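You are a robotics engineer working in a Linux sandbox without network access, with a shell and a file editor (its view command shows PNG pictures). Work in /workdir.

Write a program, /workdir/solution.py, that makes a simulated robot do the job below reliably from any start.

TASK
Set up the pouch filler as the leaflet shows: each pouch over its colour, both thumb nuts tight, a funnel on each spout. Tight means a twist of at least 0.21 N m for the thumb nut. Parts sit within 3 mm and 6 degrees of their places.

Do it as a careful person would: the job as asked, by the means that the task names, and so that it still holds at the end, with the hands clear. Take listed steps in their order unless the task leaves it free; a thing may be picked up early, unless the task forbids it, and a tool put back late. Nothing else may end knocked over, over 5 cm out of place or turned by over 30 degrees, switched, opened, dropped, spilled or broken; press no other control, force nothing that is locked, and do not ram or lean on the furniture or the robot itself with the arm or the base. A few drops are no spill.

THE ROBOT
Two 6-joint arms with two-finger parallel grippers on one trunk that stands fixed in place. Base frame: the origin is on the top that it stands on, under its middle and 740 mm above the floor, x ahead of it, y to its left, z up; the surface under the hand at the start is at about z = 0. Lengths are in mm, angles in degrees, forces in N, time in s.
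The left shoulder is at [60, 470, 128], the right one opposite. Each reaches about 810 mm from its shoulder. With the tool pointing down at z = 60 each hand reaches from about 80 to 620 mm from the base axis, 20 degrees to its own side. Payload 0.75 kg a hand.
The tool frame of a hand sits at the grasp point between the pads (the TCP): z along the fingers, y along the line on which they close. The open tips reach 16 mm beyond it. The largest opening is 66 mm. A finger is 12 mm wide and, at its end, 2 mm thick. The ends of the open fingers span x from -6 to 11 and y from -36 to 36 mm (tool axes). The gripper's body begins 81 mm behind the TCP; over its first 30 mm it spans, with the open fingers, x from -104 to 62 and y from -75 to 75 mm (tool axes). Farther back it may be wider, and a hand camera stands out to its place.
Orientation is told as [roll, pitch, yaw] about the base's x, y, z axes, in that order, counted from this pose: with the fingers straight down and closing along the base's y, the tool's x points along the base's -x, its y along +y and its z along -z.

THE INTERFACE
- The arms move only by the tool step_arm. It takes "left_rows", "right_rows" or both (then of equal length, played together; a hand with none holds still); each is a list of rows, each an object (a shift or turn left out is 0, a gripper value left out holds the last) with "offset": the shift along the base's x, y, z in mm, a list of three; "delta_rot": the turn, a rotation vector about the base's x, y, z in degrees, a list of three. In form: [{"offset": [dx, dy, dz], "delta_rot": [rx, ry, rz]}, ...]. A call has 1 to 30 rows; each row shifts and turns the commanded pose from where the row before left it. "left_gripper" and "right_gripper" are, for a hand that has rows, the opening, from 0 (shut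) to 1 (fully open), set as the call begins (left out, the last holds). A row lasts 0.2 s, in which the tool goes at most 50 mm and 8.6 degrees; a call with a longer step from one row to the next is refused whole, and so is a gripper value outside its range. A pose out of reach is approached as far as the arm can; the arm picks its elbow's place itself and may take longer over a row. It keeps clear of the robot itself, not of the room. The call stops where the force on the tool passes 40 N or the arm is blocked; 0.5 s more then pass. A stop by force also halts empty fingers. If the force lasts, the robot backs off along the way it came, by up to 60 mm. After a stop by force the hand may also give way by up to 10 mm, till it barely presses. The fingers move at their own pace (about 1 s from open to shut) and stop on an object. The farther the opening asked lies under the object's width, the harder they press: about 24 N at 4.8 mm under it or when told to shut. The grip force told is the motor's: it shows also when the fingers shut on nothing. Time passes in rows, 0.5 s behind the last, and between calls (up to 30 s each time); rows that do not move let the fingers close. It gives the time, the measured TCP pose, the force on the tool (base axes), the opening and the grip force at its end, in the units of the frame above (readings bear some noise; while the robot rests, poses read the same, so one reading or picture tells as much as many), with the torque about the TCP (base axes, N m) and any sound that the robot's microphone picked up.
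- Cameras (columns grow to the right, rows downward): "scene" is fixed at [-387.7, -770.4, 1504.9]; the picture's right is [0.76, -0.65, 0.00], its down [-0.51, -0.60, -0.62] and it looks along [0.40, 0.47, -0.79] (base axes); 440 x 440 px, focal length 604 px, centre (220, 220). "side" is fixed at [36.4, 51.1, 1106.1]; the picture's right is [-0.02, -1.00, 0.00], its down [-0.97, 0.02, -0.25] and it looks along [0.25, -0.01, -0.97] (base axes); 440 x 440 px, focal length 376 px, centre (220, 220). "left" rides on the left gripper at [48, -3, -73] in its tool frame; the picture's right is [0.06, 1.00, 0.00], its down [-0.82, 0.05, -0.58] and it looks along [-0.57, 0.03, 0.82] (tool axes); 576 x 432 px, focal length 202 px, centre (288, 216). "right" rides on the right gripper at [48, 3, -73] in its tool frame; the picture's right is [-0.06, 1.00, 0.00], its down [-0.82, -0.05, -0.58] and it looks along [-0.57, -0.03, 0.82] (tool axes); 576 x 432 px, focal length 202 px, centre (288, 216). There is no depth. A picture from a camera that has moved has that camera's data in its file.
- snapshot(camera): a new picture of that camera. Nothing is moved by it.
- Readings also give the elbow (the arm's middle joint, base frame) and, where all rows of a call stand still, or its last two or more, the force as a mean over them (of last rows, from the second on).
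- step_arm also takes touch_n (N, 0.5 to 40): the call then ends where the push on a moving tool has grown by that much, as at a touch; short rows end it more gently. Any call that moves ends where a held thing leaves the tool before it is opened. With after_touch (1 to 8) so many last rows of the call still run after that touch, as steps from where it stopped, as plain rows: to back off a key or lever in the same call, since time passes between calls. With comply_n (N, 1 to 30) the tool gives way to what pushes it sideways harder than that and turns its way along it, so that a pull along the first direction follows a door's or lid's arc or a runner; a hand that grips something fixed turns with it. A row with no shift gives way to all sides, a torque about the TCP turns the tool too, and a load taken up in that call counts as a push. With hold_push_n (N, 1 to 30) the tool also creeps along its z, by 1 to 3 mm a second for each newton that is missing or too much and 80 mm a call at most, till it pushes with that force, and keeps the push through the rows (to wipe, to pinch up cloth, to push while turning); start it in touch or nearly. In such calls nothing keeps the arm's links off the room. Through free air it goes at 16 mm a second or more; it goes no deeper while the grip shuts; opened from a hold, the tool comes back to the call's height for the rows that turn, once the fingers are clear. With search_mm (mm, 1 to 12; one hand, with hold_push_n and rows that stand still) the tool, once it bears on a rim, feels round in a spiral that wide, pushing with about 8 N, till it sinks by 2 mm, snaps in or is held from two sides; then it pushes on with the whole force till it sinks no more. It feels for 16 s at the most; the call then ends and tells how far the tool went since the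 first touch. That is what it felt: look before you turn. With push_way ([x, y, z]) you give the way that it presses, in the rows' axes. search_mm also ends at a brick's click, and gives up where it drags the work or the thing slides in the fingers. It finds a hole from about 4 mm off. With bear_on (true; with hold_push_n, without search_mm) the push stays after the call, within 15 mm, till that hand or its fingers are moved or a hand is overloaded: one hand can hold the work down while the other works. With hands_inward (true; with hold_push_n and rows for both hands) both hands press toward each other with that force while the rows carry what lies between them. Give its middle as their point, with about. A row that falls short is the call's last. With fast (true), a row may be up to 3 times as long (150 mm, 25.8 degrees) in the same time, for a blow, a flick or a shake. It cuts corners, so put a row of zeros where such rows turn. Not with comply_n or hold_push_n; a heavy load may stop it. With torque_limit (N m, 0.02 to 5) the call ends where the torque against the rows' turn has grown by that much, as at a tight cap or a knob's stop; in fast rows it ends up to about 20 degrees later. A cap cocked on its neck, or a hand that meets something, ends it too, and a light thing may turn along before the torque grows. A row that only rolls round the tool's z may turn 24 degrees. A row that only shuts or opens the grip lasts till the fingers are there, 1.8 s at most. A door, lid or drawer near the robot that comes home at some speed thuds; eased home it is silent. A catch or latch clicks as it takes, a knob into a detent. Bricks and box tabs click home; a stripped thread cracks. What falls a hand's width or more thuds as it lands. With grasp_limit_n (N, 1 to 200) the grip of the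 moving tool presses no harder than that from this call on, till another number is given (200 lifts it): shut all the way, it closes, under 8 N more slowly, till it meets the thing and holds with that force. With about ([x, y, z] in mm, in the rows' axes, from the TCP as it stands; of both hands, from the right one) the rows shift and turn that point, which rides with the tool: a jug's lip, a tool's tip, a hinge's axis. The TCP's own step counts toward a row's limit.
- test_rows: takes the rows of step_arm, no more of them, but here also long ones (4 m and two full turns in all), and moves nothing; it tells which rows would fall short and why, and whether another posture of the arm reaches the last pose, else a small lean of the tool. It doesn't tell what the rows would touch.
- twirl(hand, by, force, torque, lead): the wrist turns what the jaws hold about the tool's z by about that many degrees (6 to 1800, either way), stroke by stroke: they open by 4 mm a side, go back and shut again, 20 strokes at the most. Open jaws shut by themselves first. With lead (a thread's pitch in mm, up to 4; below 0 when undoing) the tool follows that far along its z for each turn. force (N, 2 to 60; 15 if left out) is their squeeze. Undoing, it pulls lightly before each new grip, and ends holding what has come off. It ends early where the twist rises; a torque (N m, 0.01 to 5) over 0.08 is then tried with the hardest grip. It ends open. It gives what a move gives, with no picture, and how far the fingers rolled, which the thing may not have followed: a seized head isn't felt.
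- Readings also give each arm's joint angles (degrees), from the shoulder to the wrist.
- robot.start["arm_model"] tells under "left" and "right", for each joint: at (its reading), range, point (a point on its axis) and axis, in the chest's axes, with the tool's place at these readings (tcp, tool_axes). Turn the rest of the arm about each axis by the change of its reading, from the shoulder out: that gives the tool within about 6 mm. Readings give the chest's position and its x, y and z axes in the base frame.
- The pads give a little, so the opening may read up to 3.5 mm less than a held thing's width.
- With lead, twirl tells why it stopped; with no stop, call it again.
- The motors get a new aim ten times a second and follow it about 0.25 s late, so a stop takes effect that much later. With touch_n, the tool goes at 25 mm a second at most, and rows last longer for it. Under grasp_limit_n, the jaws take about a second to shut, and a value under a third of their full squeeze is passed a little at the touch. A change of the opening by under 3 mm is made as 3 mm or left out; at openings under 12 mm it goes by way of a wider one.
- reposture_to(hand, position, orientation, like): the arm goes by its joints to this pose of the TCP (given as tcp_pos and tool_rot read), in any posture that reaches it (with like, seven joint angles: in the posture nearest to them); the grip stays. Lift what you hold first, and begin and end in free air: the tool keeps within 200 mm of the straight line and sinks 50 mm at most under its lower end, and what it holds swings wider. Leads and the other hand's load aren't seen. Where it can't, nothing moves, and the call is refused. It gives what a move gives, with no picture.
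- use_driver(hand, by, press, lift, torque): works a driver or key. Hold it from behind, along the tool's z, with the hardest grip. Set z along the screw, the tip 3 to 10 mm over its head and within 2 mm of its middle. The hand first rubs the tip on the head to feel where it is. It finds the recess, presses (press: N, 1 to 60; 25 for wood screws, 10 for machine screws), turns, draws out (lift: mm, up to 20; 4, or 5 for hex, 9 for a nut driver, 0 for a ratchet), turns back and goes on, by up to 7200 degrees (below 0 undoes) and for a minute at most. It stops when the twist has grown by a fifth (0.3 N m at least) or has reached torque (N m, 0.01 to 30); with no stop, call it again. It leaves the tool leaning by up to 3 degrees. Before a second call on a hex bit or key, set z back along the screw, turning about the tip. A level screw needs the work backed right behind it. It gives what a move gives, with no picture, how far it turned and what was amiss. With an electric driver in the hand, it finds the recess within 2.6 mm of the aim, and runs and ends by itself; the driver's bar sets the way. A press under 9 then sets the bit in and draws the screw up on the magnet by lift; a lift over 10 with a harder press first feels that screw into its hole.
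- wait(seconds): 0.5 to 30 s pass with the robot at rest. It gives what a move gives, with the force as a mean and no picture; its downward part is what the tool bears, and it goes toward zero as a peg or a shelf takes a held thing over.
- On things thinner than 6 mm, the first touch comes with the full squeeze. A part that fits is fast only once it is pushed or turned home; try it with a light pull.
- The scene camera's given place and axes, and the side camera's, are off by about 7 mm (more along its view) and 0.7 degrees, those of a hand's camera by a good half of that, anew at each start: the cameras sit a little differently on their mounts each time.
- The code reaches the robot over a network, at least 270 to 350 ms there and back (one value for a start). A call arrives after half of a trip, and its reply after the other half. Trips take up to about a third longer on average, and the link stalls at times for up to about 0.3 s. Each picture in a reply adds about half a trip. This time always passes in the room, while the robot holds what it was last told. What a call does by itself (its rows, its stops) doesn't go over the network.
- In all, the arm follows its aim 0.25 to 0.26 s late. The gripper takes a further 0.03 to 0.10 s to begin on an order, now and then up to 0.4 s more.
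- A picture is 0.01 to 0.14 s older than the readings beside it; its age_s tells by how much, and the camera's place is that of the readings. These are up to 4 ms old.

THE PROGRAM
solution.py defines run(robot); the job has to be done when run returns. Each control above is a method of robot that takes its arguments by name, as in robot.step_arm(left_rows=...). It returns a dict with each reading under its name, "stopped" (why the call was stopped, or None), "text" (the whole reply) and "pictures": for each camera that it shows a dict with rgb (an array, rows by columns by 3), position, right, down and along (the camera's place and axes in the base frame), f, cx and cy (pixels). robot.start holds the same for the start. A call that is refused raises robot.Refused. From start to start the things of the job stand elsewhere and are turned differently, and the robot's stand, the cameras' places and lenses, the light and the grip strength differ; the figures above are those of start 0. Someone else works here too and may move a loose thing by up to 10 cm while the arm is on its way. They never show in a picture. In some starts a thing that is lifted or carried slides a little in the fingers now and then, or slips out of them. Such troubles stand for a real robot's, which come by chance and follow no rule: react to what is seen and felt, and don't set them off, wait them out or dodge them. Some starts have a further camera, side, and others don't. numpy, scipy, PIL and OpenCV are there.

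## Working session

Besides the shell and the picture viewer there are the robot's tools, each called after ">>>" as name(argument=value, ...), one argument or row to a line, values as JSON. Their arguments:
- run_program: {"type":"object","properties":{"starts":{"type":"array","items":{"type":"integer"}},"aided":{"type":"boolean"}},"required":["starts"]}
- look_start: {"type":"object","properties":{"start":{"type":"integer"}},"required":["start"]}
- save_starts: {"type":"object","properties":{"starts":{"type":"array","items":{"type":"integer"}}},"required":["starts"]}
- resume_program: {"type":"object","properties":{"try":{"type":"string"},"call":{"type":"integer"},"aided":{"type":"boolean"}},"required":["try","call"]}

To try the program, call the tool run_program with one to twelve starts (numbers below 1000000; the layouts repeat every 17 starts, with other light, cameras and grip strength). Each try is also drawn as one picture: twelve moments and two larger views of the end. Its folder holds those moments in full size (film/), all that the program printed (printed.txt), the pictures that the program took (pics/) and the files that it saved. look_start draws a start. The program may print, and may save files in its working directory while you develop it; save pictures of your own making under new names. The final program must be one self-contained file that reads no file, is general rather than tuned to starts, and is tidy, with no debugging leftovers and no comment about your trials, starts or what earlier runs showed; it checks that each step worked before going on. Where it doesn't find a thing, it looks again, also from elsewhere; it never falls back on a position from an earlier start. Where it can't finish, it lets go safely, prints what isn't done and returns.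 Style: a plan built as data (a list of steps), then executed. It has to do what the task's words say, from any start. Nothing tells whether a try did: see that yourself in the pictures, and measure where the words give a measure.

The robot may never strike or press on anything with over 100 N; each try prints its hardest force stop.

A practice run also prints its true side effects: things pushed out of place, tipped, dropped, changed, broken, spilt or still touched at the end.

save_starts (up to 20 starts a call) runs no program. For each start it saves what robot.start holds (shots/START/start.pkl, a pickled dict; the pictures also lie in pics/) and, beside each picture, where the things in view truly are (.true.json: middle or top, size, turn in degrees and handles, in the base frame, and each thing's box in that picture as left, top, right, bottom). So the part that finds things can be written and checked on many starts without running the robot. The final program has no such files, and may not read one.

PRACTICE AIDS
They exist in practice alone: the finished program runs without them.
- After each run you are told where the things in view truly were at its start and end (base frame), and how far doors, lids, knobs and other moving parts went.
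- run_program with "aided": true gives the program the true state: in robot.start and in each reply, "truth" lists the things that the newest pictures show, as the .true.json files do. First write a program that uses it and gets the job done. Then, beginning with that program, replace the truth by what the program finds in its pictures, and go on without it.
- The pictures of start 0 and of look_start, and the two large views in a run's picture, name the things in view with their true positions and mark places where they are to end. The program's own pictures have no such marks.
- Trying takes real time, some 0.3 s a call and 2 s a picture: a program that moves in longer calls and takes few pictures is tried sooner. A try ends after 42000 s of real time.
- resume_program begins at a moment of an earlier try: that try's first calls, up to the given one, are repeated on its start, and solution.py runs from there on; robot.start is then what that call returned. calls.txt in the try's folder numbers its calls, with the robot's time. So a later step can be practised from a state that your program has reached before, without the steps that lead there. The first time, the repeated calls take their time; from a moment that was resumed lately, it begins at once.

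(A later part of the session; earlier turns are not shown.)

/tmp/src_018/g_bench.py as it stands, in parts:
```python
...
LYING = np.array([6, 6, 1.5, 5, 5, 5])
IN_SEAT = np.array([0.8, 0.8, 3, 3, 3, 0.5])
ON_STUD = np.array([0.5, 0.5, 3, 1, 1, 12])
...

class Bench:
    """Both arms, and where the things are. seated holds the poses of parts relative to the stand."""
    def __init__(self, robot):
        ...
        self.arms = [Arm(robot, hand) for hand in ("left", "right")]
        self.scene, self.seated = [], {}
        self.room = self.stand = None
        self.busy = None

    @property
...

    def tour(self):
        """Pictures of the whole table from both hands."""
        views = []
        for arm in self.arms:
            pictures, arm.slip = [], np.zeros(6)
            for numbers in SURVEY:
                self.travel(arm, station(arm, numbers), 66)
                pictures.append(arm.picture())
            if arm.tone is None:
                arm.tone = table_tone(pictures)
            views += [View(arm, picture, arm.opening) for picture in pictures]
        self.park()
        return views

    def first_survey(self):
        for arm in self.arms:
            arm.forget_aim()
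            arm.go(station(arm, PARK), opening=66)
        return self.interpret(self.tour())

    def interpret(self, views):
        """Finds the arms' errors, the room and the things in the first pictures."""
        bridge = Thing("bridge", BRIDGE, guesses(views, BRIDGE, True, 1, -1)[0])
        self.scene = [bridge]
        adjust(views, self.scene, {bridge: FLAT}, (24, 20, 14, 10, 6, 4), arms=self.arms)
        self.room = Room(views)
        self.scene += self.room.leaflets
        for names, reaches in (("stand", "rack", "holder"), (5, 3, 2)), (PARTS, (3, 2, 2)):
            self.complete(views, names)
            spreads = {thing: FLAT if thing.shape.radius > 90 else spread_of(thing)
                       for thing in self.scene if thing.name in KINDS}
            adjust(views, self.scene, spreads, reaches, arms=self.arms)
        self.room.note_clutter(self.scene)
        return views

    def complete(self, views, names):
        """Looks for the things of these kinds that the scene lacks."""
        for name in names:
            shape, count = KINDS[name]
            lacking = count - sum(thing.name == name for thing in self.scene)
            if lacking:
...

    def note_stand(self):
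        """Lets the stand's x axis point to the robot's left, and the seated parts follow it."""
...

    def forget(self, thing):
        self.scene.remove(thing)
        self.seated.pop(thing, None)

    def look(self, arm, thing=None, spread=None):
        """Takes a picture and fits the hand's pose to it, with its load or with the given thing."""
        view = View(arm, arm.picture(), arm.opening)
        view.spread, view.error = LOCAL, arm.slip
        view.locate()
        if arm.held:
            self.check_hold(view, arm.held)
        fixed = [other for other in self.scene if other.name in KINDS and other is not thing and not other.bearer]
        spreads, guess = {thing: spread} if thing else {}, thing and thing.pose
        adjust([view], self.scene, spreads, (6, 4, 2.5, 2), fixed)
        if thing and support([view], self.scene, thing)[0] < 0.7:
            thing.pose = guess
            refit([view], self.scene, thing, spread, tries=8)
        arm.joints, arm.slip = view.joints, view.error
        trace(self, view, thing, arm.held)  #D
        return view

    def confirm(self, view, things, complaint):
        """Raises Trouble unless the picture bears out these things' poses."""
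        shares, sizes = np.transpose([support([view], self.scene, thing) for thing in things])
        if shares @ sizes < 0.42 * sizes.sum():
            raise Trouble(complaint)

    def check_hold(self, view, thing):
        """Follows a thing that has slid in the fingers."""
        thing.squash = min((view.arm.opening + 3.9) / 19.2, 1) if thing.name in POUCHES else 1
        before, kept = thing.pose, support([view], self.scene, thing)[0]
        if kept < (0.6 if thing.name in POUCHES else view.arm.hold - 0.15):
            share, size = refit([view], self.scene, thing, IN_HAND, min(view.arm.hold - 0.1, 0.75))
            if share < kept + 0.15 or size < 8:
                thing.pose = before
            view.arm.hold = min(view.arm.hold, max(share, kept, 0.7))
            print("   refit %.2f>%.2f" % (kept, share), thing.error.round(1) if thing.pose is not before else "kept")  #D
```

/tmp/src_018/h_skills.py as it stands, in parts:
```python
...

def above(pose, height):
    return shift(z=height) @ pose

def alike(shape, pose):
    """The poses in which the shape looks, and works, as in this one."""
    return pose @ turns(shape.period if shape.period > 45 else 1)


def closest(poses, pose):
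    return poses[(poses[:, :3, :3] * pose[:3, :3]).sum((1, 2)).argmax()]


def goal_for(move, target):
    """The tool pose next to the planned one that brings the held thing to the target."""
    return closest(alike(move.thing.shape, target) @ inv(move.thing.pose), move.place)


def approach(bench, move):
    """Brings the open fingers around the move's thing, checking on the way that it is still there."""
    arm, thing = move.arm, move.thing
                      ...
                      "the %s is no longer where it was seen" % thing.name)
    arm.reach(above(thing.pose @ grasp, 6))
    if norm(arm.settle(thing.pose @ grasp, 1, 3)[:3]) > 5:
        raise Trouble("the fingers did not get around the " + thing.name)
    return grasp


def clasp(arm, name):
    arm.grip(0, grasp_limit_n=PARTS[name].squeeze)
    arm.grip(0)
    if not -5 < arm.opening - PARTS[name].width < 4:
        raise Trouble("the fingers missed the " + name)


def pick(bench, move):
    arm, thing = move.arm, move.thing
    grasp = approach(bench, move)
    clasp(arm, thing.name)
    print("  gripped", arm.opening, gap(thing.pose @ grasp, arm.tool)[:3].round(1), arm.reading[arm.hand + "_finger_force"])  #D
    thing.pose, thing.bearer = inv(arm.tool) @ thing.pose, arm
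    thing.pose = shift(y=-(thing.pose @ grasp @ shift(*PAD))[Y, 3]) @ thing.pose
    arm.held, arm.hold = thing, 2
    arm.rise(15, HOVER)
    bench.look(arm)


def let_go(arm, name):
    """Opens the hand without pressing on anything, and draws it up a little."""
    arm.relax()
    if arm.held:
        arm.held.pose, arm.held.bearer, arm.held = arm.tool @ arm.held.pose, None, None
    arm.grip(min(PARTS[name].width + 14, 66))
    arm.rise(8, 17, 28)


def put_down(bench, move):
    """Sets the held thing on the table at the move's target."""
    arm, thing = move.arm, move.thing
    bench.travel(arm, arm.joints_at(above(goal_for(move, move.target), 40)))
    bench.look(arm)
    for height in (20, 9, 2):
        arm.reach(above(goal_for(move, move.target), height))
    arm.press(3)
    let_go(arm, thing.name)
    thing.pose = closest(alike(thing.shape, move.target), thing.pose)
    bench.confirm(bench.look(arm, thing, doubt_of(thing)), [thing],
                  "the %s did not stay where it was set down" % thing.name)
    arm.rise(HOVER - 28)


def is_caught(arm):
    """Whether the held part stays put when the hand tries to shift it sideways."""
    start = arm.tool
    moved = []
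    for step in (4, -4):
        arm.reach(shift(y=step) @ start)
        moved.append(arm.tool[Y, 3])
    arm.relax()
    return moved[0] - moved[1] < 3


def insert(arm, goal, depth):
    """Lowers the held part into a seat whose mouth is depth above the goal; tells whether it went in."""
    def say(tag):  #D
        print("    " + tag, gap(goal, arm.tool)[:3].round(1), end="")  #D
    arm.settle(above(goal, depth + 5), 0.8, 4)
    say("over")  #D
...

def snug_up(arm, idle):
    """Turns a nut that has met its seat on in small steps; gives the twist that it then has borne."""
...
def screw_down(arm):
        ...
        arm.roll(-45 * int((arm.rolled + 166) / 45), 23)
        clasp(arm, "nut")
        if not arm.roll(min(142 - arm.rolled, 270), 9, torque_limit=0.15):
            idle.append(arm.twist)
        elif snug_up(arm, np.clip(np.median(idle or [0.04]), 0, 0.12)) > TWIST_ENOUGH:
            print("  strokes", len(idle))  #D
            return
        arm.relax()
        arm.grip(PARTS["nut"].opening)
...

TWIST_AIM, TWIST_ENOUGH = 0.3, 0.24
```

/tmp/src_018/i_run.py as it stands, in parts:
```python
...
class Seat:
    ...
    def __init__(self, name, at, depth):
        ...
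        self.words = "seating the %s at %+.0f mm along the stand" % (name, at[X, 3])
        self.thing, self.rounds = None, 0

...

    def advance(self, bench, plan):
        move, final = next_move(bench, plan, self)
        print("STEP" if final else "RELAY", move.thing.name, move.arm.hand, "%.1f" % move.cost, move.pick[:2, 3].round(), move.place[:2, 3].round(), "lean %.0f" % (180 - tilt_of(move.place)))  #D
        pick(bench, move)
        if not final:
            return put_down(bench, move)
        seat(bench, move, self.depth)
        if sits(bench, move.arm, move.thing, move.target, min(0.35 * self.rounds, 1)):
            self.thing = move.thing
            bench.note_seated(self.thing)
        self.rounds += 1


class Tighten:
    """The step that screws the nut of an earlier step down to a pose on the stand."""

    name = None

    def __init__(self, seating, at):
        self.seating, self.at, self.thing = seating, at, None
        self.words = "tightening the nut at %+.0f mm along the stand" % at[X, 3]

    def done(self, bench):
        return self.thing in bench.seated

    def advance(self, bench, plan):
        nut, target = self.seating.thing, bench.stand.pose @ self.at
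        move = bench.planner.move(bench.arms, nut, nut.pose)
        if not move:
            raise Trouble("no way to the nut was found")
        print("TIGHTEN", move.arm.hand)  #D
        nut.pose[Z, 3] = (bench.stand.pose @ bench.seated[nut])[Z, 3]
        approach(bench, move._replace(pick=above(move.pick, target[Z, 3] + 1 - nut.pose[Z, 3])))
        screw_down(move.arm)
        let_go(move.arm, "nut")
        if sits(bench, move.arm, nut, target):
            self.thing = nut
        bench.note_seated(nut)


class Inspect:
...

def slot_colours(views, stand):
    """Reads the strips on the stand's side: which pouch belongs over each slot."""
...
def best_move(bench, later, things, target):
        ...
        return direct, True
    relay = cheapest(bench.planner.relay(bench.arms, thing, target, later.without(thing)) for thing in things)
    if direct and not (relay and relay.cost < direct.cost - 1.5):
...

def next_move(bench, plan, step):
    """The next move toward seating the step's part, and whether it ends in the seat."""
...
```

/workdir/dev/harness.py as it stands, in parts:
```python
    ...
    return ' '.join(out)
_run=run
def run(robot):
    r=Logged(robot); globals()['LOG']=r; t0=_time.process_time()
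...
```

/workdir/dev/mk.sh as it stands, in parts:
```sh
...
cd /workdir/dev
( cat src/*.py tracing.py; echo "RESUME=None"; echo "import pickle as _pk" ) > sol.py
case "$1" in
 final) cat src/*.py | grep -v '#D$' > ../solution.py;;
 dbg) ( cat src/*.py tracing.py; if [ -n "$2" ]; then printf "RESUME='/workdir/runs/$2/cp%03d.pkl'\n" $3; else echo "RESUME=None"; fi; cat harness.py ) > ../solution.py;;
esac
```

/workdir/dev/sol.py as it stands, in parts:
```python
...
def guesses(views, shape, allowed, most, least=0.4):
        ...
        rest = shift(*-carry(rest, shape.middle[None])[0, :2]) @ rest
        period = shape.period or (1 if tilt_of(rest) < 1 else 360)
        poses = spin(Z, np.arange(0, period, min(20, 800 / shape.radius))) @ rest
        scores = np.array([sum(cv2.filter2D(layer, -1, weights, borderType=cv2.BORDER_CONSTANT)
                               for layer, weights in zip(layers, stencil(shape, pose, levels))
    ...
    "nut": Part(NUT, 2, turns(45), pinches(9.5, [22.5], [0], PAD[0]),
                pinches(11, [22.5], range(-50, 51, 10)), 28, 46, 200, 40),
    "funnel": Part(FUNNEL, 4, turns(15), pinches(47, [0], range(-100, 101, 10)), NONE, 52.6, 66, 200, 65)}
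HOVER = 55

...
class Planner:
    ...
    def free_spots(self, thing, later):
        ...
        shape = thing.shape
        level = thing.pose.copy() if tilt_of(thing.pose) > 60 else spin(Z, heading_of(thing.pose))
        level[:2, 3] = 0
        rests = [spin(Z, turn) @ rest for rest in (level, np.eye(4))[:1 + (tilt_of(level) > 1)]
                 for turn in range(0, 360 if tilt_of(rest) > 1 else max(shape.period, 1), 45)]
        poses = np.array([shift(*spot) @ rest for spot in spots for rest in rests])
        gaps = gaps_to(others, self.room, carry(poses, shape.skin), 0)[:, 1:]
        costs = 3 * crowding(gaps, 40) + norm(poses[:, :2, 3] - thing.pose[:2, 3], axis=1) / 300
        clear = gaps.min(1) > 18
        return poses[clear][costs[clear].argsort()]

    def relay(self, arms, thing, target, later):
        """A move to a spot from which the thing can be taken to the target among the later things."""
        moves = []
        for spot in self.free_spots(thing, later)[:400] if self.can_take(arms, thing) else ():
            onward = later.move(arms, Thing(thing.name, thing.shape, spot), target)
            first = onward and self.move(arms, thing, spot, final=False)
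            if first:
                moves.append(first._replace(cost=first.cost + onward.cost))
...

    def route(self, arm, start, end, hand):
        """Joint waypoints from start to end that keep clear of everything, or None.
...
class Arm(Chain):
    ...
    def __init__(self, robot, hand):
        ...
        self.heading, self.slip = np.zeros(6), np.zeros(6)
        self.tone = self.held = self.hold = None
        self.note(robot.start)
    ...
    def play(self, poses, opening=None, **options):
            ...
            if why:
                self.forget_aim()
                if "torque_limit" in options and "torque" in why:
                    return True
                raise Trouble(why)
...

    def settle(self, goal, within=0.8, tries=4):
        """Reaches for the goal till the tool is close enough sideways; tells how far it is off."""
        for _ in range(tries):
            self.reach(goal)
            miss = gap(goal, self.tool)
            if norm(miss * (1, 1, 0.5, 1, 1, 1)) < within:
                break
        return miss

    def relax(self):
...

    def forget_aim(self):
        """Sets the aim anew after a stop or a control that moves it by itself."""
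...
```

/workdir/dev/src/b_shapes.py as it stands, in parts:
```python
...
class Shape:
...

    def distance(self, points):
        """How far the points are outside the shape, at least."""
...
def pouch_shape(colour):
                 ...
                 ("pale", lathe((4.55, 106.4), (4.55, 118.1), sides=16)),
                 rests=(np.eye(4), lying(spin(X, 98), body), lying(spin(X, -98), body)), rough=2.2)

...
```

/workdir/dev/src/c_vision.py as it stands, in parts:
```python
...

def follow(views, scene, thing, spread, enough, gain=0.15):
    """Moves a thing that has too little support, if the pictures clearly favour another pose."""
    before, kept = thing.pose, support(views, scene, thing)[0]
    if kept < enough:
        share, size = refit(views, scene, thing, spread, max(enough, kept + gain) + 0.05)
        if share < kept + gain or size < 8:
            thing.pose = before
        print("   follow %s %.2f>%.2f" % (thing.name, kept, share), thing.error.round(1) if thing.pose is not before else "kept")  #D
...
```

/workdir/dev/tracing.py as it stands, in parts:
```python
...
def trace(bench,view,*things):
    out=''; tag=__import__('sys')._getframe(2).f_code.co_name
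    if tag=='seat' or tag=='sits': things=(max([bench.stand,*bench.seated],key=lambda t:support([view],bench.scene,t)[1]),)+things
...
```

```bash
cd /workdir/dev; python - <<'E'
from ed import sub
sub('b','rests=(np.eye(4), lying(spin(X, 98), body), lying(spin(X, -98), body)), rough=2.2)','rests=(np.eye(4), lying(spin(X, 98), body)), rough=2.2)')
sub('d','''        period = shape.period or (1 if tilt_of(rest) < 1 else 360)
        poses = spin(Z, np.arange(0, period, min(20, 800 / shape.radius))) @ rest
''','''        poses = shape.headings(rest, min(20, 800 / shape.radius))
''')
sub('b','''    def distance(self, points):''','''    def headings(self, rest, step):
        """The ways, step degrees apart, in which it can be turned about the vertical in this rest."""
        return spin(Z, np.arange(0, 360 if tilt_of(rest) > 1 else self.period or 1, step)) @ rest

    def distance(self, points):''')
sub('e','''pinches(11, [22.5], range(-50, 51, 10)), 28''','''pinches(12, [22.5], range(-180, 180, 5)), 28''',
'''pinches(47, [0], range(-100, 101, 10)), NONE, 52.6''','''pinches(47, [0], range(-100, 101, 10)),
                   pinches(47, [0], range(110, 251, 10)), 52.6''',
'''        level = thing.pose.copy() if tilt_of(thing.pose) > 60 else spin(Z, heading_of(thing.pose))
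        level[:2, 3] = 0
        rests = [spin(Z, turn) @ rest for rest in (level, np.eye(4))[:1 + (tilt_of(level) > 1)]
                 for turn in range(0, 360 if tilt_of(rest) > 1 else max(shape.period, 1), 45)]
        poses = np.array([shift(*spot) @ rest for spot in spots for rest in rests])
        gaps = gaps_to(others, self.room, carry(poses, shape.skin), 0)[:, 1:]
        costs = 3 * crowding(gaps, 40) + norm(poses[:, :2, 3] - thing.pose[:2, 3], axis=1) / 300
''','''        rests = [spin(Z, heading_of(thing.pose)) @ pose for rest in shape.rests
                 if tilt_of(rest) < tilt_of(thing.pose) + 40 for pose in shape.headings(rest, 45)]
        poses = np.array([shift(*spot) @ rest for spot in spots for rest in rests])
        gaps = gaps_to(others, self.room, carry(poses, shape.skin), 0)[:, 1:]
        costs = (3 * crowding(gaps, 40) + norm(poses[:, :2, 3] - thing.pose[:2, 3], axis=1) / 300
                 - poses[:, 2, 2] / 2)
''',
'''    def relay(self, arms, thing, target, later):
        """A move to a spot from which the thing can be taken to the target among the later things."""
        moves = []
        for spot in self.free_spots(thing, later)[:400] if self.can_take(arms, thing) else ():
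            onward = later.move(arms, Thing(thing.name, thing.shape, spot), target)
            first = onward and self.move(arms, thing, spot, final=False)
''','''    def relay(self, arms, thing, later, target=None):
        """A move to a spot from which the thing can be taken again among the later things.

        With a target, one more move has to get it there.
        """
        moves = []
        for spot in self.free_spots(thing, later)[:400] if self.can_take(arms, thing) else ():
            onward = later.move(arms, Thing(thing.name, thing.shape, spot), spot if target is None else target,
                                final=target is not None)
            first = onward and self.move(arms, thing, spot, final=False)
''',
'''    def route(self, arm''','''    def viewpoints(self, arm, x, y):
        """Joint readings from which the hand's camera sees this place from several sides."""
        sight = arm.mount @ shift(0, -100, 240)
        tools = np.array([shift(x, y, 70) @ spin(Z, heading) @ spin(Y, lean) @ FINGERS_DOWN @ shift(*-sight[:3, 3])
                          for heading in range(0, 360, 72) for lean in (-45, 20)])
        joints = arm.joints_for(tools[self.efforts(arm, tools, 66, 0) < 2])
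        return joints[joints[:, 5].argsort()]

    def route(self, arm''')
sub('f','''    def settle(self, goal, within=0.8, tries=4):
        """Reaches for the goal till the tool is close enough sideways; tells how far it is off."""
        for _ in range(tries):
            self.reach(goal)
            miss = gap(goal, self.tool)
            if norm(miss * (1, 1, 0.5, 1, 1, 1)) < within:
                break
        return miss
''','''    def settle(self, goal, within, tries):
        """Reaches for the goal till the pads, or the held thing's foot, are close; gives the miss."""
        points = carry(self.held.pose, self.held.shape.feet) if self.held else PAD[None]
        for attempt in range(tries):
            self.reach(goal)
            misses = carry(self.tool, points) - carry(goal, points)
            miss = norm(misses * (1, 1, 0.5 if self.held else 1), axis=1).max()
            if miss < within * (1 + attempt / 4):
                break
        return miss
''')
s=open('src/g_bench.py').read()
a=s.index('    def tour(self):'); b=s.index('    def note_stand(self):')
s=s[:a]+'''    def tour(self):
        """Pictures of the whole table from both hands; each tour takes them from other places."""
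        views, random = [], np.random.default_rng(self.tours)
        for arm in self.arms:
            pictures, arm.slip = [], np.zeros(6)
            for numbers in SURVEY:
                joints = station(arm, numbers + random.uniform(-1, 1, 6) * (25, 25, 0, 20, 0, 0))
                if not self.tours or leeway(joints).min() < 0:
                    joints = station(arm, numbers)
                self.travel(arm, joints, 66)
                pictures.append(arm.picture())
            if arm.tone is None:
                arm.tone = table_tone(pictures)
            views += [View(arm, picture, arm.opening) for picture in pictures]
        self.tours += 1
        return views

    def views_of(self, pose):
        """Pictures of one place from all sides."""
        views = []
        for arm in self.arms[::-1]:
            for joints in self.planner.viewpoints(arm, *pose[:2, 3]):
                self.travel(arm, joints, 66)
                arm.slip = np.zeros(6)
                views.append(self.look(arm))
        return views

    def first_survey(self):
        """Tours the table till everything that the job needs has been found; gives the pictures."""
        for arm in self.arms:
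            arm.forget_aim()
            arm.go(station(arm, PARK), opening=66)
        views = []
        for _ in range(3):
            views += self.tour()
            self.interpret(views)
            if not any(self.lacking(name) for name in ("stand", *PARTS)):
                break
        self.note_stand()
        return views

    def interpret(self, views):
        """Finds the arms' errors, the room and the things in the first pictures."""
        bridge = Thing("bridge", BRIDGE, guesses(views, BRIDGE, True, 1, -1)[0])
        self.scene = [bridge]
        adjust(views, self.scene, {bridge: FLAT}, (24, 20, 14, 10, 6, 4), arms=self.arms)
        self.room = Room(views)
        self.scene += self.room.leaflets
        for names, reaches in (("stand", "rack", "holder"), (5, 3, 2)), (PARTS, (3, 2, 2)):
            for name in names:
                self.complete(views, name)
            spreads = {thing: FLAT if thing.shape.radius > 90 else spread_of(thing) for thing in self.things}
            adjust(views, self.scene, spreads, reaches, arms=self.arms)
        self.room.note_clutter(self.scene)

    def lacking(self, name):
        return KINDS[name][1] - sum(thing.name == name for thing in self.scene)

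    def likely_poses(self, views, name, most, least=0.4):
        """Where on the table a further thing of this kind may be."""
        shape = KINDS[name][0]
        taken = footprint([thing for thing in self.scene if thing.shape.colour == shape.colour], 0)
        return guesses(views, shape, self.room.within(15) & ~taken, most, least)

    def complete(self, views, name, poses=()):
        """Looks for the things of this kind that the scene lacks, on the table and near the poses."""
        count = self.lacking(name)
        if count:
            poses = [*self.likely_poses(views, name, count + 3), *poses]
            self.scene += find(views, self.scene, name, KINDS[name][0], count, poses)

    def survey_again(self):
        """Looks the whole table over, to learn what has moved and to find what is lost."""
        views = self.tour()
        if self.stand in self.scene and refit(views, self.scene, self.stand, FLAT)[0] < 0.4:
            self.forget(self.stand)
        self.complete(views, "stand")
        self.note_stand()
        self.review(views)
        self.complete(views, "holder")
        for name in filter(self.lacking, PARTS):
            origin = self.last_seen[name] if name in self.last_seen else self.likely_poses(views, name, 1, -1)[0]
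            closer = views + self.views_of(origin)
            self.complete(closer, name, tumbles(closer, self.scene, PARTS[name].shape, origin))
        self.room.note_bare(views)
        self.room.note_clutter(self.scene)
        trace_scene(self)  #D

    def review(self, views):
        """Follows the things that have shifted, and forgets those that are gone."""
        for thing in [thing for thing in self.things if thing is not self.stand]:
            before = thing.pose
            if thing not in self.seated:
                refit(views, self.scene, thing, doubt_of(thing), tries=1)
            elif follow(views, self.scene, thing, UPSET, 0.5, 0.2):
                self.note_seated(thing)
                if not sits_at(thing, before, 3.5, 6):
                    del self.seated[thing]
            share, size = support(views, self.scene, thing)
            trace_survey(thing, share, size)  #D
            if share < (0.2 if thing in self.seated else SHOWN) and size > 10:
                self.forget(thing)

'''+s[b:]
a=s.index('    def forget(self, thing):')
s=s[:a]+'''    def forget(self, thing):
        self.last_seen[thing.name] = thing.bearer.tool @ thing.pose if thing.bearer else thing.pose
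        self.scene.remove(thing)
        self.seated.pop(thing, None)

    def look(self, arm, thing=None, spread=None):
        """Takes a picture and fits the hand's pose to it, with its load or with the given thing."""
        view = View(arm, arm.picture(), arm.opening)
        view.spread, view.error = LOCAL, arm.slip
        view.locate()
        if arm.held:
            self.check_hold(view, arm.held)
        fixed = [other for other in self.things if other is not thing and not other.bearer]
        spreads, guess = {thing: spread} if thing else {}, thing and thing.pose
        adjust([view], self.scene, spreads, (6, 4, 2.5, 2), fixed)
        if thing and support([view], self.scene, thing)[0] < 0.7:
            thing.pose = guess
            refit([view], self.scene, thing, spread, tries=8)
            follow([view], self.scene, thing, UPSET, 0.5, 0.2)
        arm.joints, arm.slip = view.joints, view.error
        trace(self, view, thing, arm.held)  #D
        return view

    def confirm(self, view, things, complaint):
        """Raises Trouble if the picture speaks against these things' poses."""
        shares, sizes = np.transpose([support([view], self.scene, thing) for thing in things])
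        if shares @ sizes < 0.42 * sizes.sum() - 1:
            raise Trouble(complaint)

    def check_hold(self, view, thing):
        """Follows a thing that has slid in the fingers."""
        arm = view.arm
        if not arm.bears(thing.name):
            raise Trouble("the %s has left the fingers" % thing.name)
        if thing.name in POUCHES:
            thing.squash, arm.hold = min((arm.opening + 3.9) / 19.2, 1), 0.7
        follow([view], self.scene, thing, IN_HAND, arm.hold - 0.15)
        arm.hold = max(support([view], self.scene, thing)[0], 0.7)
'''
open('src/g_bench.py','w').write(s)
sub('g','''IN_SEAT = np''','''UPSET = np.array([6, 6, 5, 7, 7, 7])
IN_SEAT = np''','''class Bench:''','''def alike(shape, pose):
    """The poses in which the shape looks, and works, as in this one."""
    return pose @ turns(shape.period if shape.period > 45 else 1)


def closest(poses, pose):
    return poses[(poses[:, :3, :3] * pose[:3, :3]).sum((1, 2)).argmax()]


def sits_at(thing, target, sideways, turned):
    """Whether the thing is this near the target and not above it; a nut may have gone on down."""
    miss = gap(closest(alike(thing.shape, target), thing.pose), thing.pose)
    return norm(miss[:2]) < sideways and -10 < miss[Z] < 3.3 and norm(miss[3:]) < turned


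class Bench:''',
'''        self.scene, self.seated = [], {}
        self.room = self.stand = None
        self.busy = None
''','''        self.scene, self.seated, self.last_seen = [], {}, {}
        self.room = self.stand = self.busy = None
        self.tours = 0

    @property
    def things(self):
        """The scene without the leaflets."""
        return [thing for thing in self.scene if thing.name in KINDS]
''')
sub('f','''    def forget_aim(self):''','''    def bears(self, name):
        """Whether the shut fingers are about as far apart as this part is wide."""
        return -7 < self.opening - PARTS[name].width < 4

    def forget_aim(self):''')
s=open('src/h_skills.py').read()
a=s.index('def alike('); b=s.index('def goal_for')
s=s[:a]+s[b:]
a=s.index('    arm.reach(above(thing.pose @ grasp, 6))'); b=s.index('def let_go')
s=s[:a]+'''    arm.reach(above(thing.pose @ grasp, 6))
    if arm.settle(thing.pose @ grasp, 1, 5) > 5:
        raise Trouble("the fingers did not get around the " + thing.name)
    return grasp


def clasp(arm, name):
    """Shuts the fingers; tells whether they have the part where it is to be held."""
    arm.grip(0, grasp_limit_n=PARTS[name].squeeze)
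    arm.grip(0)
    return -5 < arm.opening - PARTS[name].width < 4


def pick(bench, move):
    """Takes up the move's thing; tells whether that worked."""
    arm, thing = move.arm, move.thing
    grasp = approach(bench, move)
    if not clasp(arm, thing.name):
        print("  missed", arm.opening)  #D
        let_go(arm, thing.name)
        return False
    print("  gripped", arm.opening, gap(thing.pose @ grasp, arm.tool)[:3].round(1), arm.reading[arm.hand + "_finger_force"])  #D
    thing.pose, thing.bearer = inv(arm.tool) @ thing.pose, arm
    thing.pose = shift(y=-(thing.pose @ grasp @ shift(*PAD))[Y, 3]) @ thing.pose
    arm.held, arm.hold = thing, 1
    arm.rise(15, HOVER)
    bench.look(arm)
    return True


'''+s[b:]
a=s.index('def let_go'); b=s.index('def snug_up')
s=s[:a]+'''def let_go(arm, name):
    """Opens the hand and draws it up a little."""
    if arm.held:
        arm.held.pose, arm.held.bearer, arm.held = arm.tool @ arm.held.pose, None, None
    arm.grip(min(PARTS[name].width + 14, 66))
    arm.rise(8, 17, 28)


def put_down(bench, move):
    """Sets the held thing on the table at the move's target."""
    arm, thing = move.arm, move.thing
    bench.travel(arm, arm.joints_at(above(goal_for(move, move.target), 40)))
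    bench.look(arm)
    for height in (20, 9, 2):
        arm.reach(above(goal_for(move, move.target), height))
    arm.press(3)
    let_go(arm, thing.name)
    thing.pose = closest(alike(thing.shape, move.target), thing.pose)
    bench.confirm(bench.look(arm, thing, doubt_of(thing)), [thing],
                  "the %s did not stay where it was set down" % thing.name)
    arm.rise(HOVER - 28)


def is_caught(arm):
    """Whether the held part stays put when the hand tries to shift it sideways."""
    start = arm.tool
    moved = []
    for step in (4, -4):
        arm.reach(shift(y=step) @ start)
        moved.append(arm.tool[Y, 3])
    arm.relax()
    print(" wiggle %.1f" % (moved[0] - moved[1]), end="")  #D
    return moved[0] - moved[1] < 2


def insert(arm, goal, depth):
    """Lowers the held part into a seat whose mouth is depth above the goal; tells whether it went in.

    A pouch is let down without a push, which would shift it in its wide pocket.
    """
    def say(tag):  #D
        print("    " + tag, gap(goal, arm.tool)[:3].round(1), end="")  #D
    arm.settle(above(goal, depth + 5), 1.2 if arm.held.name in POUCHES else 0.9, 5)
    say("over")  #D
    for height in np.linspace(depth, 4, int(depth / 11) + 2):
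        arm.reach(above(goal, height))
        blocked = gap(goal, arm.tool)[Z] > height + 5
        if blocked:
            break
    say("z%.0f" % height)  #D
    if arm.held.name in POUCHES:
        return not blocked and arm.settle(above(goal, 2), 0.9, 6) < 4
    arm.press(6)
    bearing = gap(goal, arm.tool)[Z]
    say("press")  #D
    if bearing < 3 and (arm.held.name != "nut" or is_caught(arm)):
        return True
    arm.press(6, search_mm=6)
    height = gap(goal, arm.tool)[Z]
    say("search")  #D
    if arm.held.name == "nut":
        return (height < 4 or height < bearing - 2.5) and is_caught(arm)
    return height < 7


def seat(bench, move, depth):
    """Sets the held part into its seat on the stand and lets go of it."""
    arm, thing, entry = move.arm, move.thing, PARTS[move.thing.name].entry
    bench.travel(arm, arm.joints_at(above(goal_for(move, move.target), entry)))
    for _ in range(3):
        for height in (entry, depth + 12):
            arm.settle(above(goal_for(move, move.target), height), 3, 2)
            view = bench.look(arm)
            bench.confirm(view, [bench.stand, *bench.seated], "the stand is no longer where it was seen")
        went_in = insert(arm, goal_for(move, move.target), depth)
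        print("  end", gap(goal_for(move, move.target), arm.tool).round(1))  #D
        if went_in:
            let_go(arm, thing.name)
            return
        arm.rise(10, 20)
    raise Trouble("the %s did not go into its seat" % thing.name)


def measure(bench, arm, thing, target):
    """Measures a part that the hand has just left at the target, and draws the hand up."""
    target = thing.pose = closest(alike(thing.shape, target), thing.pose)
    spread = STANDING if thing.name in POUCHES else ON_STUD if thing.name == "nut" else IN_SEAT
    view = bench.look(arm, thing, spread)
    print("  result", gap(target, thing.pose).round(1))  #D
    bench.confirm(view, [thing], "the %s is not in its seat" % thing.name)
    arm.rise(HOVER - 28)


'''+s[b:]
open('src/h_skills.py','w').write(s)
sub('h','''        clasp(arm, "nut")
''','''        if not clasp(arm, "nut"):
            raise Trouble("the fingers missed the nut")
''','''            print("  strokes", len(idle))  #D
            return
''','''            print("  strokes", len(idle))  #D
            return arm.relax()
''','''

TWIST_AIM, TWIST_ENOUGH = 0.3, 0.24
''','','''def above(pose, height):''','''TWIST_AIM, TWIST_ENOUGH = 0.3, 0.24


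def above(pose, height):''')
sub('f','''        self.forget_aim()

    def roll(''','''        self.forget_aim()

    def roll(''')
s=open('src/i_run.py').read()
a=s.index('    def advance(self, bench, plan):\n        move, final'); b=s.index('def slot_colours')
s=s[:a]+'''    def advance(self, bench, plan):
        if self.accept(bench):
            return
        move, final = next_move(bench, plan, self)
        print("STEP" if final else "RELAY", move.thing.name, move.arm.hand, "%.1f" % move.cost, move.pick[:2, 3].round(), move.place[:2, 3].round(), "lean %.0f>%.0f" % (180 - tilt_of(move.pick), 180 - tilt_of(move.place)), "tilt %.0f>%.0f" % (tilt_of(move.thing.pose), tilt_of(move.target)))  #D
        if not pick(bench, move):
            return
        if not final:
            return put_down(bench, move)
        seat(bench, move, self.depth)
        measure(bench, move.arm, move.thing, move.target)
        self.accept(bench)
        self.tries += 1

    def accept(self, bench):
        """Notes a part that sits in the seat. A pouch stands free there; the seat locates the others."""
        target, free = bench.stand.pose @ self.at, self.name in POUCHES
        sideways = min(2 + 0.3 * self.tries, 2.8) if free else 3
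        for thing in bench.loose(self.name):
            if sits_at(thing, target, sideways, 4.5):
                if not free:
                    thing.pose = closest(alike(thing.shape, target), thing.pose)
                self.thing = thing
                bench.note_seated(thing)
        return self.done(bench)


class Tighten:
    """The step that screws the nut of an earlier step down to a pose on the stand."""

    name = None

    def __init__(self, seating, at):
        self.seating, self.at, self.thing = seating, at, None
        self.words = "tightening the nut at %+.0f mm along the stand" % at[X, 3]

    def done(self, bench):
        return self.thing in bench.seated

    def advance(self, bench, plan):
        nut, target = self.seating.thing, bench.stand.pose @ self.at
        move = bench.planner.move(bench.arms, nut, nut.pose)
        if not move:
            raise Trouble("no way to the nut was found")
        print("TIGHTEN", move.arm.hand)  #D
        approach(bench, move._replace(pick=above(move.pick, target[Z, 3] + 1 - nut.pose[Z, 3])))
        screw_down(move.arm)
        let_go(move.arm, "nut")
        measure(bench, move.arm, nut, target)
        if sits_at(nut, target, 3, 6):
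            self.thing, nut.pose = nut, closest(alike(NUT, target), nut.pose)
        bench.note_seated(nut)


class Inspect:
    """The step that checks from all sides that the seated parts are still in their places."""

    name, words = None, "checking the finished filler"

    def __init__(self):
        self.checked = None

    def done(self, bench):
        return self.checked == set(bench.seated)

    def advance(self, bench, plan):
        seated = set(bench.seated)
        bench.review(bench.views_of(bench.stand.pose))
        if seated != set(bench.seated):
            raise Trouble("a part has left its seat")
        self.checked = seated


'''+s[b:]
a=s.index('def next_move'); 
s=s[:a]+'''def strays(bench):
    """The parts that are on the stand but not seated, from the top down."""
    things = [thing for name in PARTS for thing in bench.loose(name)
              if (abs(carry(inv(bench.stand.pose), thing.middle[None])[0, :2]) < (175, 72)).all()]
    return sorted(things, key=lambda thing: -carry(thing.pose, thing.shape.corners)[:, Z].max())


def next_move(bench, plan, step):
    """The next move toward seating the step's part, and whether it ends in the seat."""
    planner, things, target = bench.planner, bench.loose(step.name), bench.stand.pose @ step.at
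    if not things:
        raise Trouble("no loose %s was found" % step.name)
    for stray in strays(bench):
        move, final = best_move(bench, planner, [stray], target) if stray in things else (None, False)
        move = move or planner.relay(bench.arms, stray, planner.without(stray))
        if move:
            return move, final
    move, final = early_move(bench, plan) if step is plan[0] else None, False
    if not move:
        move, final = best_move(bench, planner, things, target)
    move = move or cheapest(planner.relay(bench.arms, thing, planner.without(thing)) for thing in things)
    if not move:
        raise Trouble("no way to take the %s was found" % step.name)
    return move, final


def free_hand(bench):
    """Takes the working hand up out of whatever it was doing, and sets its load on the table."""
    arm = bench.busy
    if not arm:
        return
    if arm.held and not arm.bears(arm.held.name):
        bench.forget(arm.held)
        arm.held = None
    if not arm.held:
        arm.relax()
        arm.grip(min(arm.opening + 14, 66))
    arm.rise(8, 22, HOVER)
    if arm.held:
        put_down(bench, bench.planner.set_aside(arm, bench.planner))


def execute(bench, plan):
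    """Works through the plan; after trouble it looks the table over again and takes the step up afresh."""
    rounds, shaken = Counter(), False
    while True:
        step = next((step for step in plan if not step.done(bench)), None)
        if not shaken: checkpoint(bench, plan)  #D
        rounds[step] += 1
        if step is None or rounds[step] > 20:
            return
        try:
            if shaken:
                free_hand(bench)
                bench.survey_again()
                shaken = False
                if rounds[step] > 9: return  #D
            else:
                step.advance(bench, plan)
        except Trouble as trouble:
            print("Trouble in %s: %s" % (step.words, trouble))
            shaken = True


def run(robot):
    bench = Bench(robot)
    if RESUME: return execute(*restore(bench))  #D
    views = bench.first_survey()
    trace_scene(bench)  #D
    plan = make_plan(slot_colours(views, bench.stand))
    del views
    execute(bench, plan)
    bench.park()
    for step in plan:
        if not step.done(bench):
            print("Not done:", step.words)
'''
open('src/i_run.py','w').write(s)
sub('i','self.thing, self.rounds = None, 0','self.thing, self.tries = None, 0','relay(bench.arms, thing, target, later.without(thing))','relay(bench.arms, thing, later.without(thing), target)')
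sub('tracing.py',"tag=='sits'","tag=='measure'","""    if tag=='seat' or""","""    if tag=='views_of': return
    if tag=='seat' or""")
E
cat pl.py pr.py | head -80
```

```text
from lg import *
from lay import truth
NAMES=(('stand','stand',STAND),('rack','rack',RACK),('bridge','bridge',BRIDGE),('nut','nut',NUT),('small funnel','funnel',FUNNEL),('holder','holder',HOLDER),('kale pouch','kale',POUCHES['kale']),('carrot pouch','carrot',POUCHES['carrot']))
def true_things(T):
    out=[]
    for t in T:
        for k,n,s in NAMES:
            if k in t['name']:
                out.append(Thing(n,s,shift(*t['centre'])@spin(Z,t['yaw'])@spin(Y,t['tilt'])@shift(z=-t['size'][2]/2-(.5 if t['size'][2] in(141,119,19) else 0)))); break
    return out
def world(s):
    T=truth(s); S=true_things(T); room=Room.__new__(Room); dx=-50*(s==8); dy={0:50,9:100}.get(s,0)
    room.back,room.side=748+dx,600+dy; m=np.zeros(GRID.shape[:2],bool); lf=(630+dx,dy-10)
    for t in T:
        if t['name'] in('auger','pusher','beaker'): m|=norm(GRID-t['centre'][:2],axis=-1)<t['size'][0]/2+10
        if t['name']=='leaflet': lf=t['centre'][:2]
    room.clutter=distances(m); room.bare=~m
    for yc in (lf[1],lf[1]-440):
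        S.append(Thing('leaflet',Shape(('pale',np.array([(lf[0]-96+x,yc+y,z) for y in(-218,218) for x,z in((0,0),(193,0),(193,265))]))),np.eye(4)))
    return room,S
def desc(m):
    if not m: return 'NONE'
    f=lambda p:'(%d,%d t%d%s)'%(*p[:2,3],180-tilt_of(p),'^' if p[2,0]>.05 else '')
    return '%s%.1f%s>%s'%('L' if m.arm.side>0 else 'R',m.cost,f(m.pick),f(m.place))
if __name__=='__main__':
  arms=[Chain(s,np.eye(4)) for s in(1,-1)]
  for s in eval(sys.argv[1]):
    t0=time.time(); room,S=world(s); st=[t for t in S if t.name=='stand'][0]
    steps=[('rack',shift(z=9))]+[(c,shift(x,0,13)@spin(Z,90)) for c,x in zip(('kale','kale','carrot','carrot'),SLOTS_X)]+[('bridge',shift(z=120))]+[('nut',shift(x,0,138)) for x in(-150,150)]+[('funnel',shift(x,0,120.5)) for x in SLOTS_X[::-1]]
    used=[]; out=[]; S0=[Thing(t.name,t.shape,t.pose) for t in S]
    for n,at in steps:
        P=Planner(room,S); tg=st.pose@at; loose=[t for t in S if t.name==n and t not in used]
        m=cheapest([P.move(arms,t,tg) for t in loose]); o=n+' '+desc(m)
        if not m or m.cost>4:
            t=m.thing if m else min(loose,key=lambda t:norm(t.middle-tg[:3,3]))
            r=P.relay(arms,t,tg,P.without(t)); o+=' relay '+desc(r)
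            if n in('nut','bridge'):
                r0=Planner(room,S0).relay(arms,S0[S.index(t)],tg,P.without(t)); o+=' early '+desc(r0)
        else: t=m.thing
        out.append(o); t.pose=tg; used.append(t)
    print(s,'%.0fs'%(time.time()-t0),' | '.join(o if ('relay' in o or len(sys.argv)>2) else o.split('(')[0] for o in out))
from pl import *
arms=[Chain(s,np.eye(4)) for s in(1,-1)]
def rt(P,a,p0,p1,hand,tag):
    q0=p0 if p0.ndim==1 else a.joints_for(p0); q1=a.joints_for(p1); t0=time.time(); w=P.route(a,q0,q1,hand); dt=time.time()-t0
    if w is None: return tag+':FAIL'
    w=[q0]+list(w); q=np.concatenate([np.linspace(x,y,30) for x,y in zip(w,w[1:])]); g=P.gaps(a,q,hand).min(-1)
    return '%s:%d/%d,%d n%d %.1fs'%(tag,g.min(),g[0],g[-1],len(w)-1,dt) if g.min()<min(25,g[0]-3,g[-1]-3) or dt>2.5 else ''
for s in eval(sys.argv[1]):
    t0=time.time(); room,S=world(s); st=[t for t in S if t.name=='stand'][0]
    steps=[('rack',shift(z=9))]+[(c,shift(x,0,13)@spin(Z,90)) for c,x in zip(('kale','kale','carrot','carrot'),SLOTS_X)]+[('bridge',shift(z=120))]+[('nut',shift(x,0,138)) for x in(-150,150)]+[('funnel',shift(x,0,120.5)) for x in SLOTS_X[::-1]]
    used=[]; out=[]
    for n,at in steps:
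        P=Planner(room,S); tg=st.pose@at; loose=[t for t in S if t.name==n and t not in used]
        m=cheapest([P.move(arms,t,tg) for t in loose]); t=m.thing if m else loose[-1]
        if m:
            part=PARTS[n]; out.append(rt(P,m.arm,station(m.arm,PARK),above(m.pick,HOVER),hand_balls(part.opening),n+'<'))
            held=Thing(n,t.shape,inv(m.pick)@t.pose,m.arm)
            out.append(rt(P.without(t),m.arm,above(m.pick,HOVER),above(m.place,part.entry),hand_balls(part.width,held),n+'>'))
        t.pose=tg; used.append(t)
    print(s,'%.0fs'%(time.time()-t0),' | '.join(o for o in out if o))
```

```bash
cd /workdir/dev; python - <<'E'
from ed import sub
sub('c','''def follow(views, scene, thing, spread, enough, gain=0.15):
    """Moves a thing that has too little support, if the pictures clearly favour another pose."""
''','''def follow(views, scene, thing, spread, enough, gain, slack=0.0):
    """Moves a thing that has too little support, if a pose more than slack away has clearly more."""
''','''        if share < kept + gain or size < 8:
''','''        moved = norm(carry(thing.pose, thing.shape.corners) - carry(before, thing.shape.corners), axis=1)
        if share < kept + gain or size < 8 or moved.max() < slack:
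''')
sub('g','''            thing.squash, arm.hold = min((arm.opening + 3.9) / 19.2, 1), 0.7
        follow([view], self.scene, thing, IN_HAND, arm.hold - 0.15)
        arm.hold = max(support([view], self.scene, thing)[0], 0.7)
''','''            thing.squash = min((arm.opening + 3.9) / 19.2, 1)
            follow([view], self.scene, thing, IN_HAND, 0.6, 0.12, slack=7)
        else:
            follow([view], self.scene, thing, IN_HAND, 0.8, 0.12)
''','''def sits_at(thing, target, sideways, turned):
    """Whether the thing is this near the target and not above it; a nut may have gone on down."""
    miss = gap(closest(alike(thing.shape, target), thing.pose), thing.pose)
    return norm(miss[:2]) < sideways and -10 < miss[Z] < 3.3 and norm(miss[3:]) < turned
''','''def sits_at(thing, target, sideways, turned, high=4.0):
    """Whether the thing is this near the target and not above it; a nut may have gone on down."""
    miss = gap(closest(alike(thing.shape, target), thing.pose), thing.pose)
    height = carry(inv(target) @ thing.pose, thing.shape.feet)[:, Z].max()
    return norm(miss[:2]) < sideways and norm(miss[3:]) < turned and -10 < height < high
''')
sub('f','''        """Whether the shut fingers are about as far apart as this part is wide."""
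        return -7 < self.opening - PARTS[name].width < 4
''','''        """Whether this part still keeps the shut fingers apart."""
        return self.opening > 0.3 * PARTS[name].width
''','self.tone = self.held = self.hold = None','self.tone = self.held = None')
sub('h','arm.held, arm.hold = thing, 1','arm.held = thing')
sub('i','sits_at(nut, target, 3, 6)','sits_at(nut, target, 3, 6, 2.8)','    del views\n','    del views  #D\n')
s=open('harness.py').read()
s=s.replace("_run=run\n",'''_play=Arm.play; _F=dict(thing=None,left=0,rng=None,n=0)
def _faulty(s,poses,opening=None,**o):
    if FAULTS and s.held and opening is None:
        rng=_F['rng']=_F['rng'] or np.random.default_rng(int(abs(LOG.start['left_tcp_pos'][1]*1000+LOG.start['right_tcp_pos'][0]*10))+FAULTS[2])
        if _F['thing']!=id(s.held.pose) and _F['thing'] is not s.held or _F.get('free'):
            _F.update(thing=s.held,free=False,left=int(rng.integers(2,13)) if rng.random()<FAULTS[0] and _F['n']<FAULTS[1] else -1)
        _F['left']-=1
        if _F['left']==0:
            _F['n']+=1; _play(s,poses[:int(rng.integers(1,len(poses)+1))]); _play(s,[s.aim]*3,min(s.opening+16,66)); _play(s,[s.aim]*3,0)
            raise Trouble('INJECTED drop of %s at %s'%(s.held.name,(s.tool@s.held.pose)[:3,3].round()))
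    if not s.held: _F['free']=True
    return _play(s,poses,opening,**o)
Arm.play=_faulty
_run=run
''')
open('harness.py','w').write(s)
s=open('mk.sh').read()
s=s.replace('cat harness.py','echo "FAULTS=${FAULTS:-None}"; cat harness.py')
open('mk.sh','w').write(s)
E
cat > t8.py <<'E'
from pl import *
arms=[Chain(s,np.eye(4)) for s in(1,-1)]
room,S=world(int(sys.argv[1])); st=[t for t in S if t.name=='stand'][0]
for n,at,turn in (('nut',shift(150,0,138),spin(Y,180)),('nut',shift(150,0,138),spin(Y,90)@spin(Z,22.5)),('nut',shift(150,0,138),spin(Y,45)@spin(Z,22.5)),('funnel',shift(85,0,120),spin(Y,180)),('kale',shift(85,0,13)@spin(Z,90),spin(X,98))):
  for h in (0,70,160,250):
    t=[t for t in S if t.name==n][0]; p0=t.pose; t.pose=shift(230,-120)@spin(Z,h)@lying(turn,t.shape.corners); tg=st.pose@at; out=[]; t0=time.time()
    S1=[x for x in S if x is t or x.name in('stand','leaflet') or norm(x.middle[:2]-t.middle[:2])>100]
    for k in range(4):
        P=Planner(room,S1); m=P.move(arms,t,tg)
        if m and m.cost<5: out.append('final '+desc(m)); break
        m=P.relay(arms,t,P.without(t),tg) or P.relay(arms,t,P.without(t))
        out.append(desc(m)+(' T%d'%tilt_of(m.target) if m else ''))
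        if not m: break
        t.pose=m.target
    print(n,'%d'%tilt_of(turn),h,'%.0fs'%(time.time()-t0),' | '.join(out)); t.pose=p0
E
python t8.py 1
```

```text
nut 180 0 0s NONE
nut 180 70 0s NONE
nut 180 160 0s NONE
nut 180 250 0s NONE
nut 90 0 0s NONE
nut 90 70 0s NONE
nut 90 160 0s NONE
nut 90 250 0s NONE
nut 45 0 0s NONE
nut 45 70 0s NONE
nut 45 160 0s NONE
nut 45 250 0s NONE
funnel 180 0 20s R7.7(224,-110 t39^)>(117,-212 t68) T72 | final R1.2(99,-212 t52)>(357,-97 t19^)
funnel 180 70 17s L6.9(225,-110 t39^)>(108,-148 t68) T72 | final R1.3(101,-165 t21^)>(355,-96 t50)
funnel 180 160 17s L6.9(225,-110 t39^)>(108,-148 t68) T72 | final R1.3(101,-165 t21^)>(355,-96 t50)
funnel 180 250 17s L6.9(225,-110 t40^)>(108,-148 t68) T72 | final R1.3(101,-165 t21^)>(355,-96 t50)
kale 98 0 0s final R3.9(230,-235 t37^)>(357,-98 t59)
kale 98 70 0s NONE
kale 98 160 0s NONE
kale 98 250 0s NONE
```

```bash
cd /workdir/dev; cat > t9.py <<'E'
from pl import *
arms=[Chain(s,np.eye(4)) for s in(1,-1)]
room,S=world(1)
for n,turn,h in (('nut',spin(Y,180),0),('nut',spin(Y,45)@spin(Z,22.5),0),('kale',spin(X,98),70),('kale',spin(X,98),160)):
    t=[t for t in S if t.name==n][0]; t.pose=shift(230,-120)@spin(Z,h)@lying(turn,t.shape.corners)
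    S1=[x for x in S if x is not t and (x.name in('stand','leaflet') or norm(x.middle[:2]-t.middle[:2])>100)]
    P=Planner(room,S1); part=PARTS[n]; G=np.concatenate([part.grasps,part.spares]); tools=(t.pose@part.turns[:,None]@G).reshape(-1,4,4)
    for a in arms:
        q=a.joints_for(tools); fit=(leeway(q).min(-1)>0)&(abs(tools[:,2,1])<.2)&(tools[:,2,2]<.1)
        if not fit.any(): print('nofit'); continue
        g=P.gaps(a,q[fit],hand_balls(part.opening)); k=g.min(1).argmax(); print(n,a.side,fit.sum(),g[k].round(0),[x.name for x in S1][g[k].argmin()-2],tools[fit][k][:3,3].round(),180-tilt_of(tools[fit][k]))
E
python t9.py
```

```text
nut 1 77 [  2. 100.  -1. 102. 153.  79. 152.  21. 167. 126. 110. 237. 229. 284. 170. 241. 241.  81.] bridge [ 231. -121.   20.] 10.000000000000028
nut -1 220 [  1. 119.  -1.  40. 124.  35. 109.  14. 267. 285. 322. 510. 352. 319. 169. 212. 212. 380.] bridge [ 232. -124.   19.] 35.0
nut 1 3 [  8.  -2.  -2. 131. 206.  91. 198.  47. 220. 118.  95. 298. 305. 336. 222. 293. 293.  93.] bridge [ 232. -120.   26.] 45.0
nut -1 74 [ 10. 110.   0. 107. 155.  91. 176.  42. 220. 238. 275. 463. 305. 314. 171. 242. 242. 333.] bridge [ 234. -120.   26.] 5.0
nofit
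kale -1 16 [ -2.  98.  55.  43. -28.  63.  -8. 297. 315. 351. 539. 382. 335. 174.  47.  47. 410.] carrot [ 338. -161.   15.] 39.19660627065983
kale 1 18 [ -2. 144. 277. 130. 327.   1.  39.  47.  75. 186. 120. 232. 119. 190. 232. 256.] leaflet [268. -11.  15.] 39.19660627065983
nofit
```

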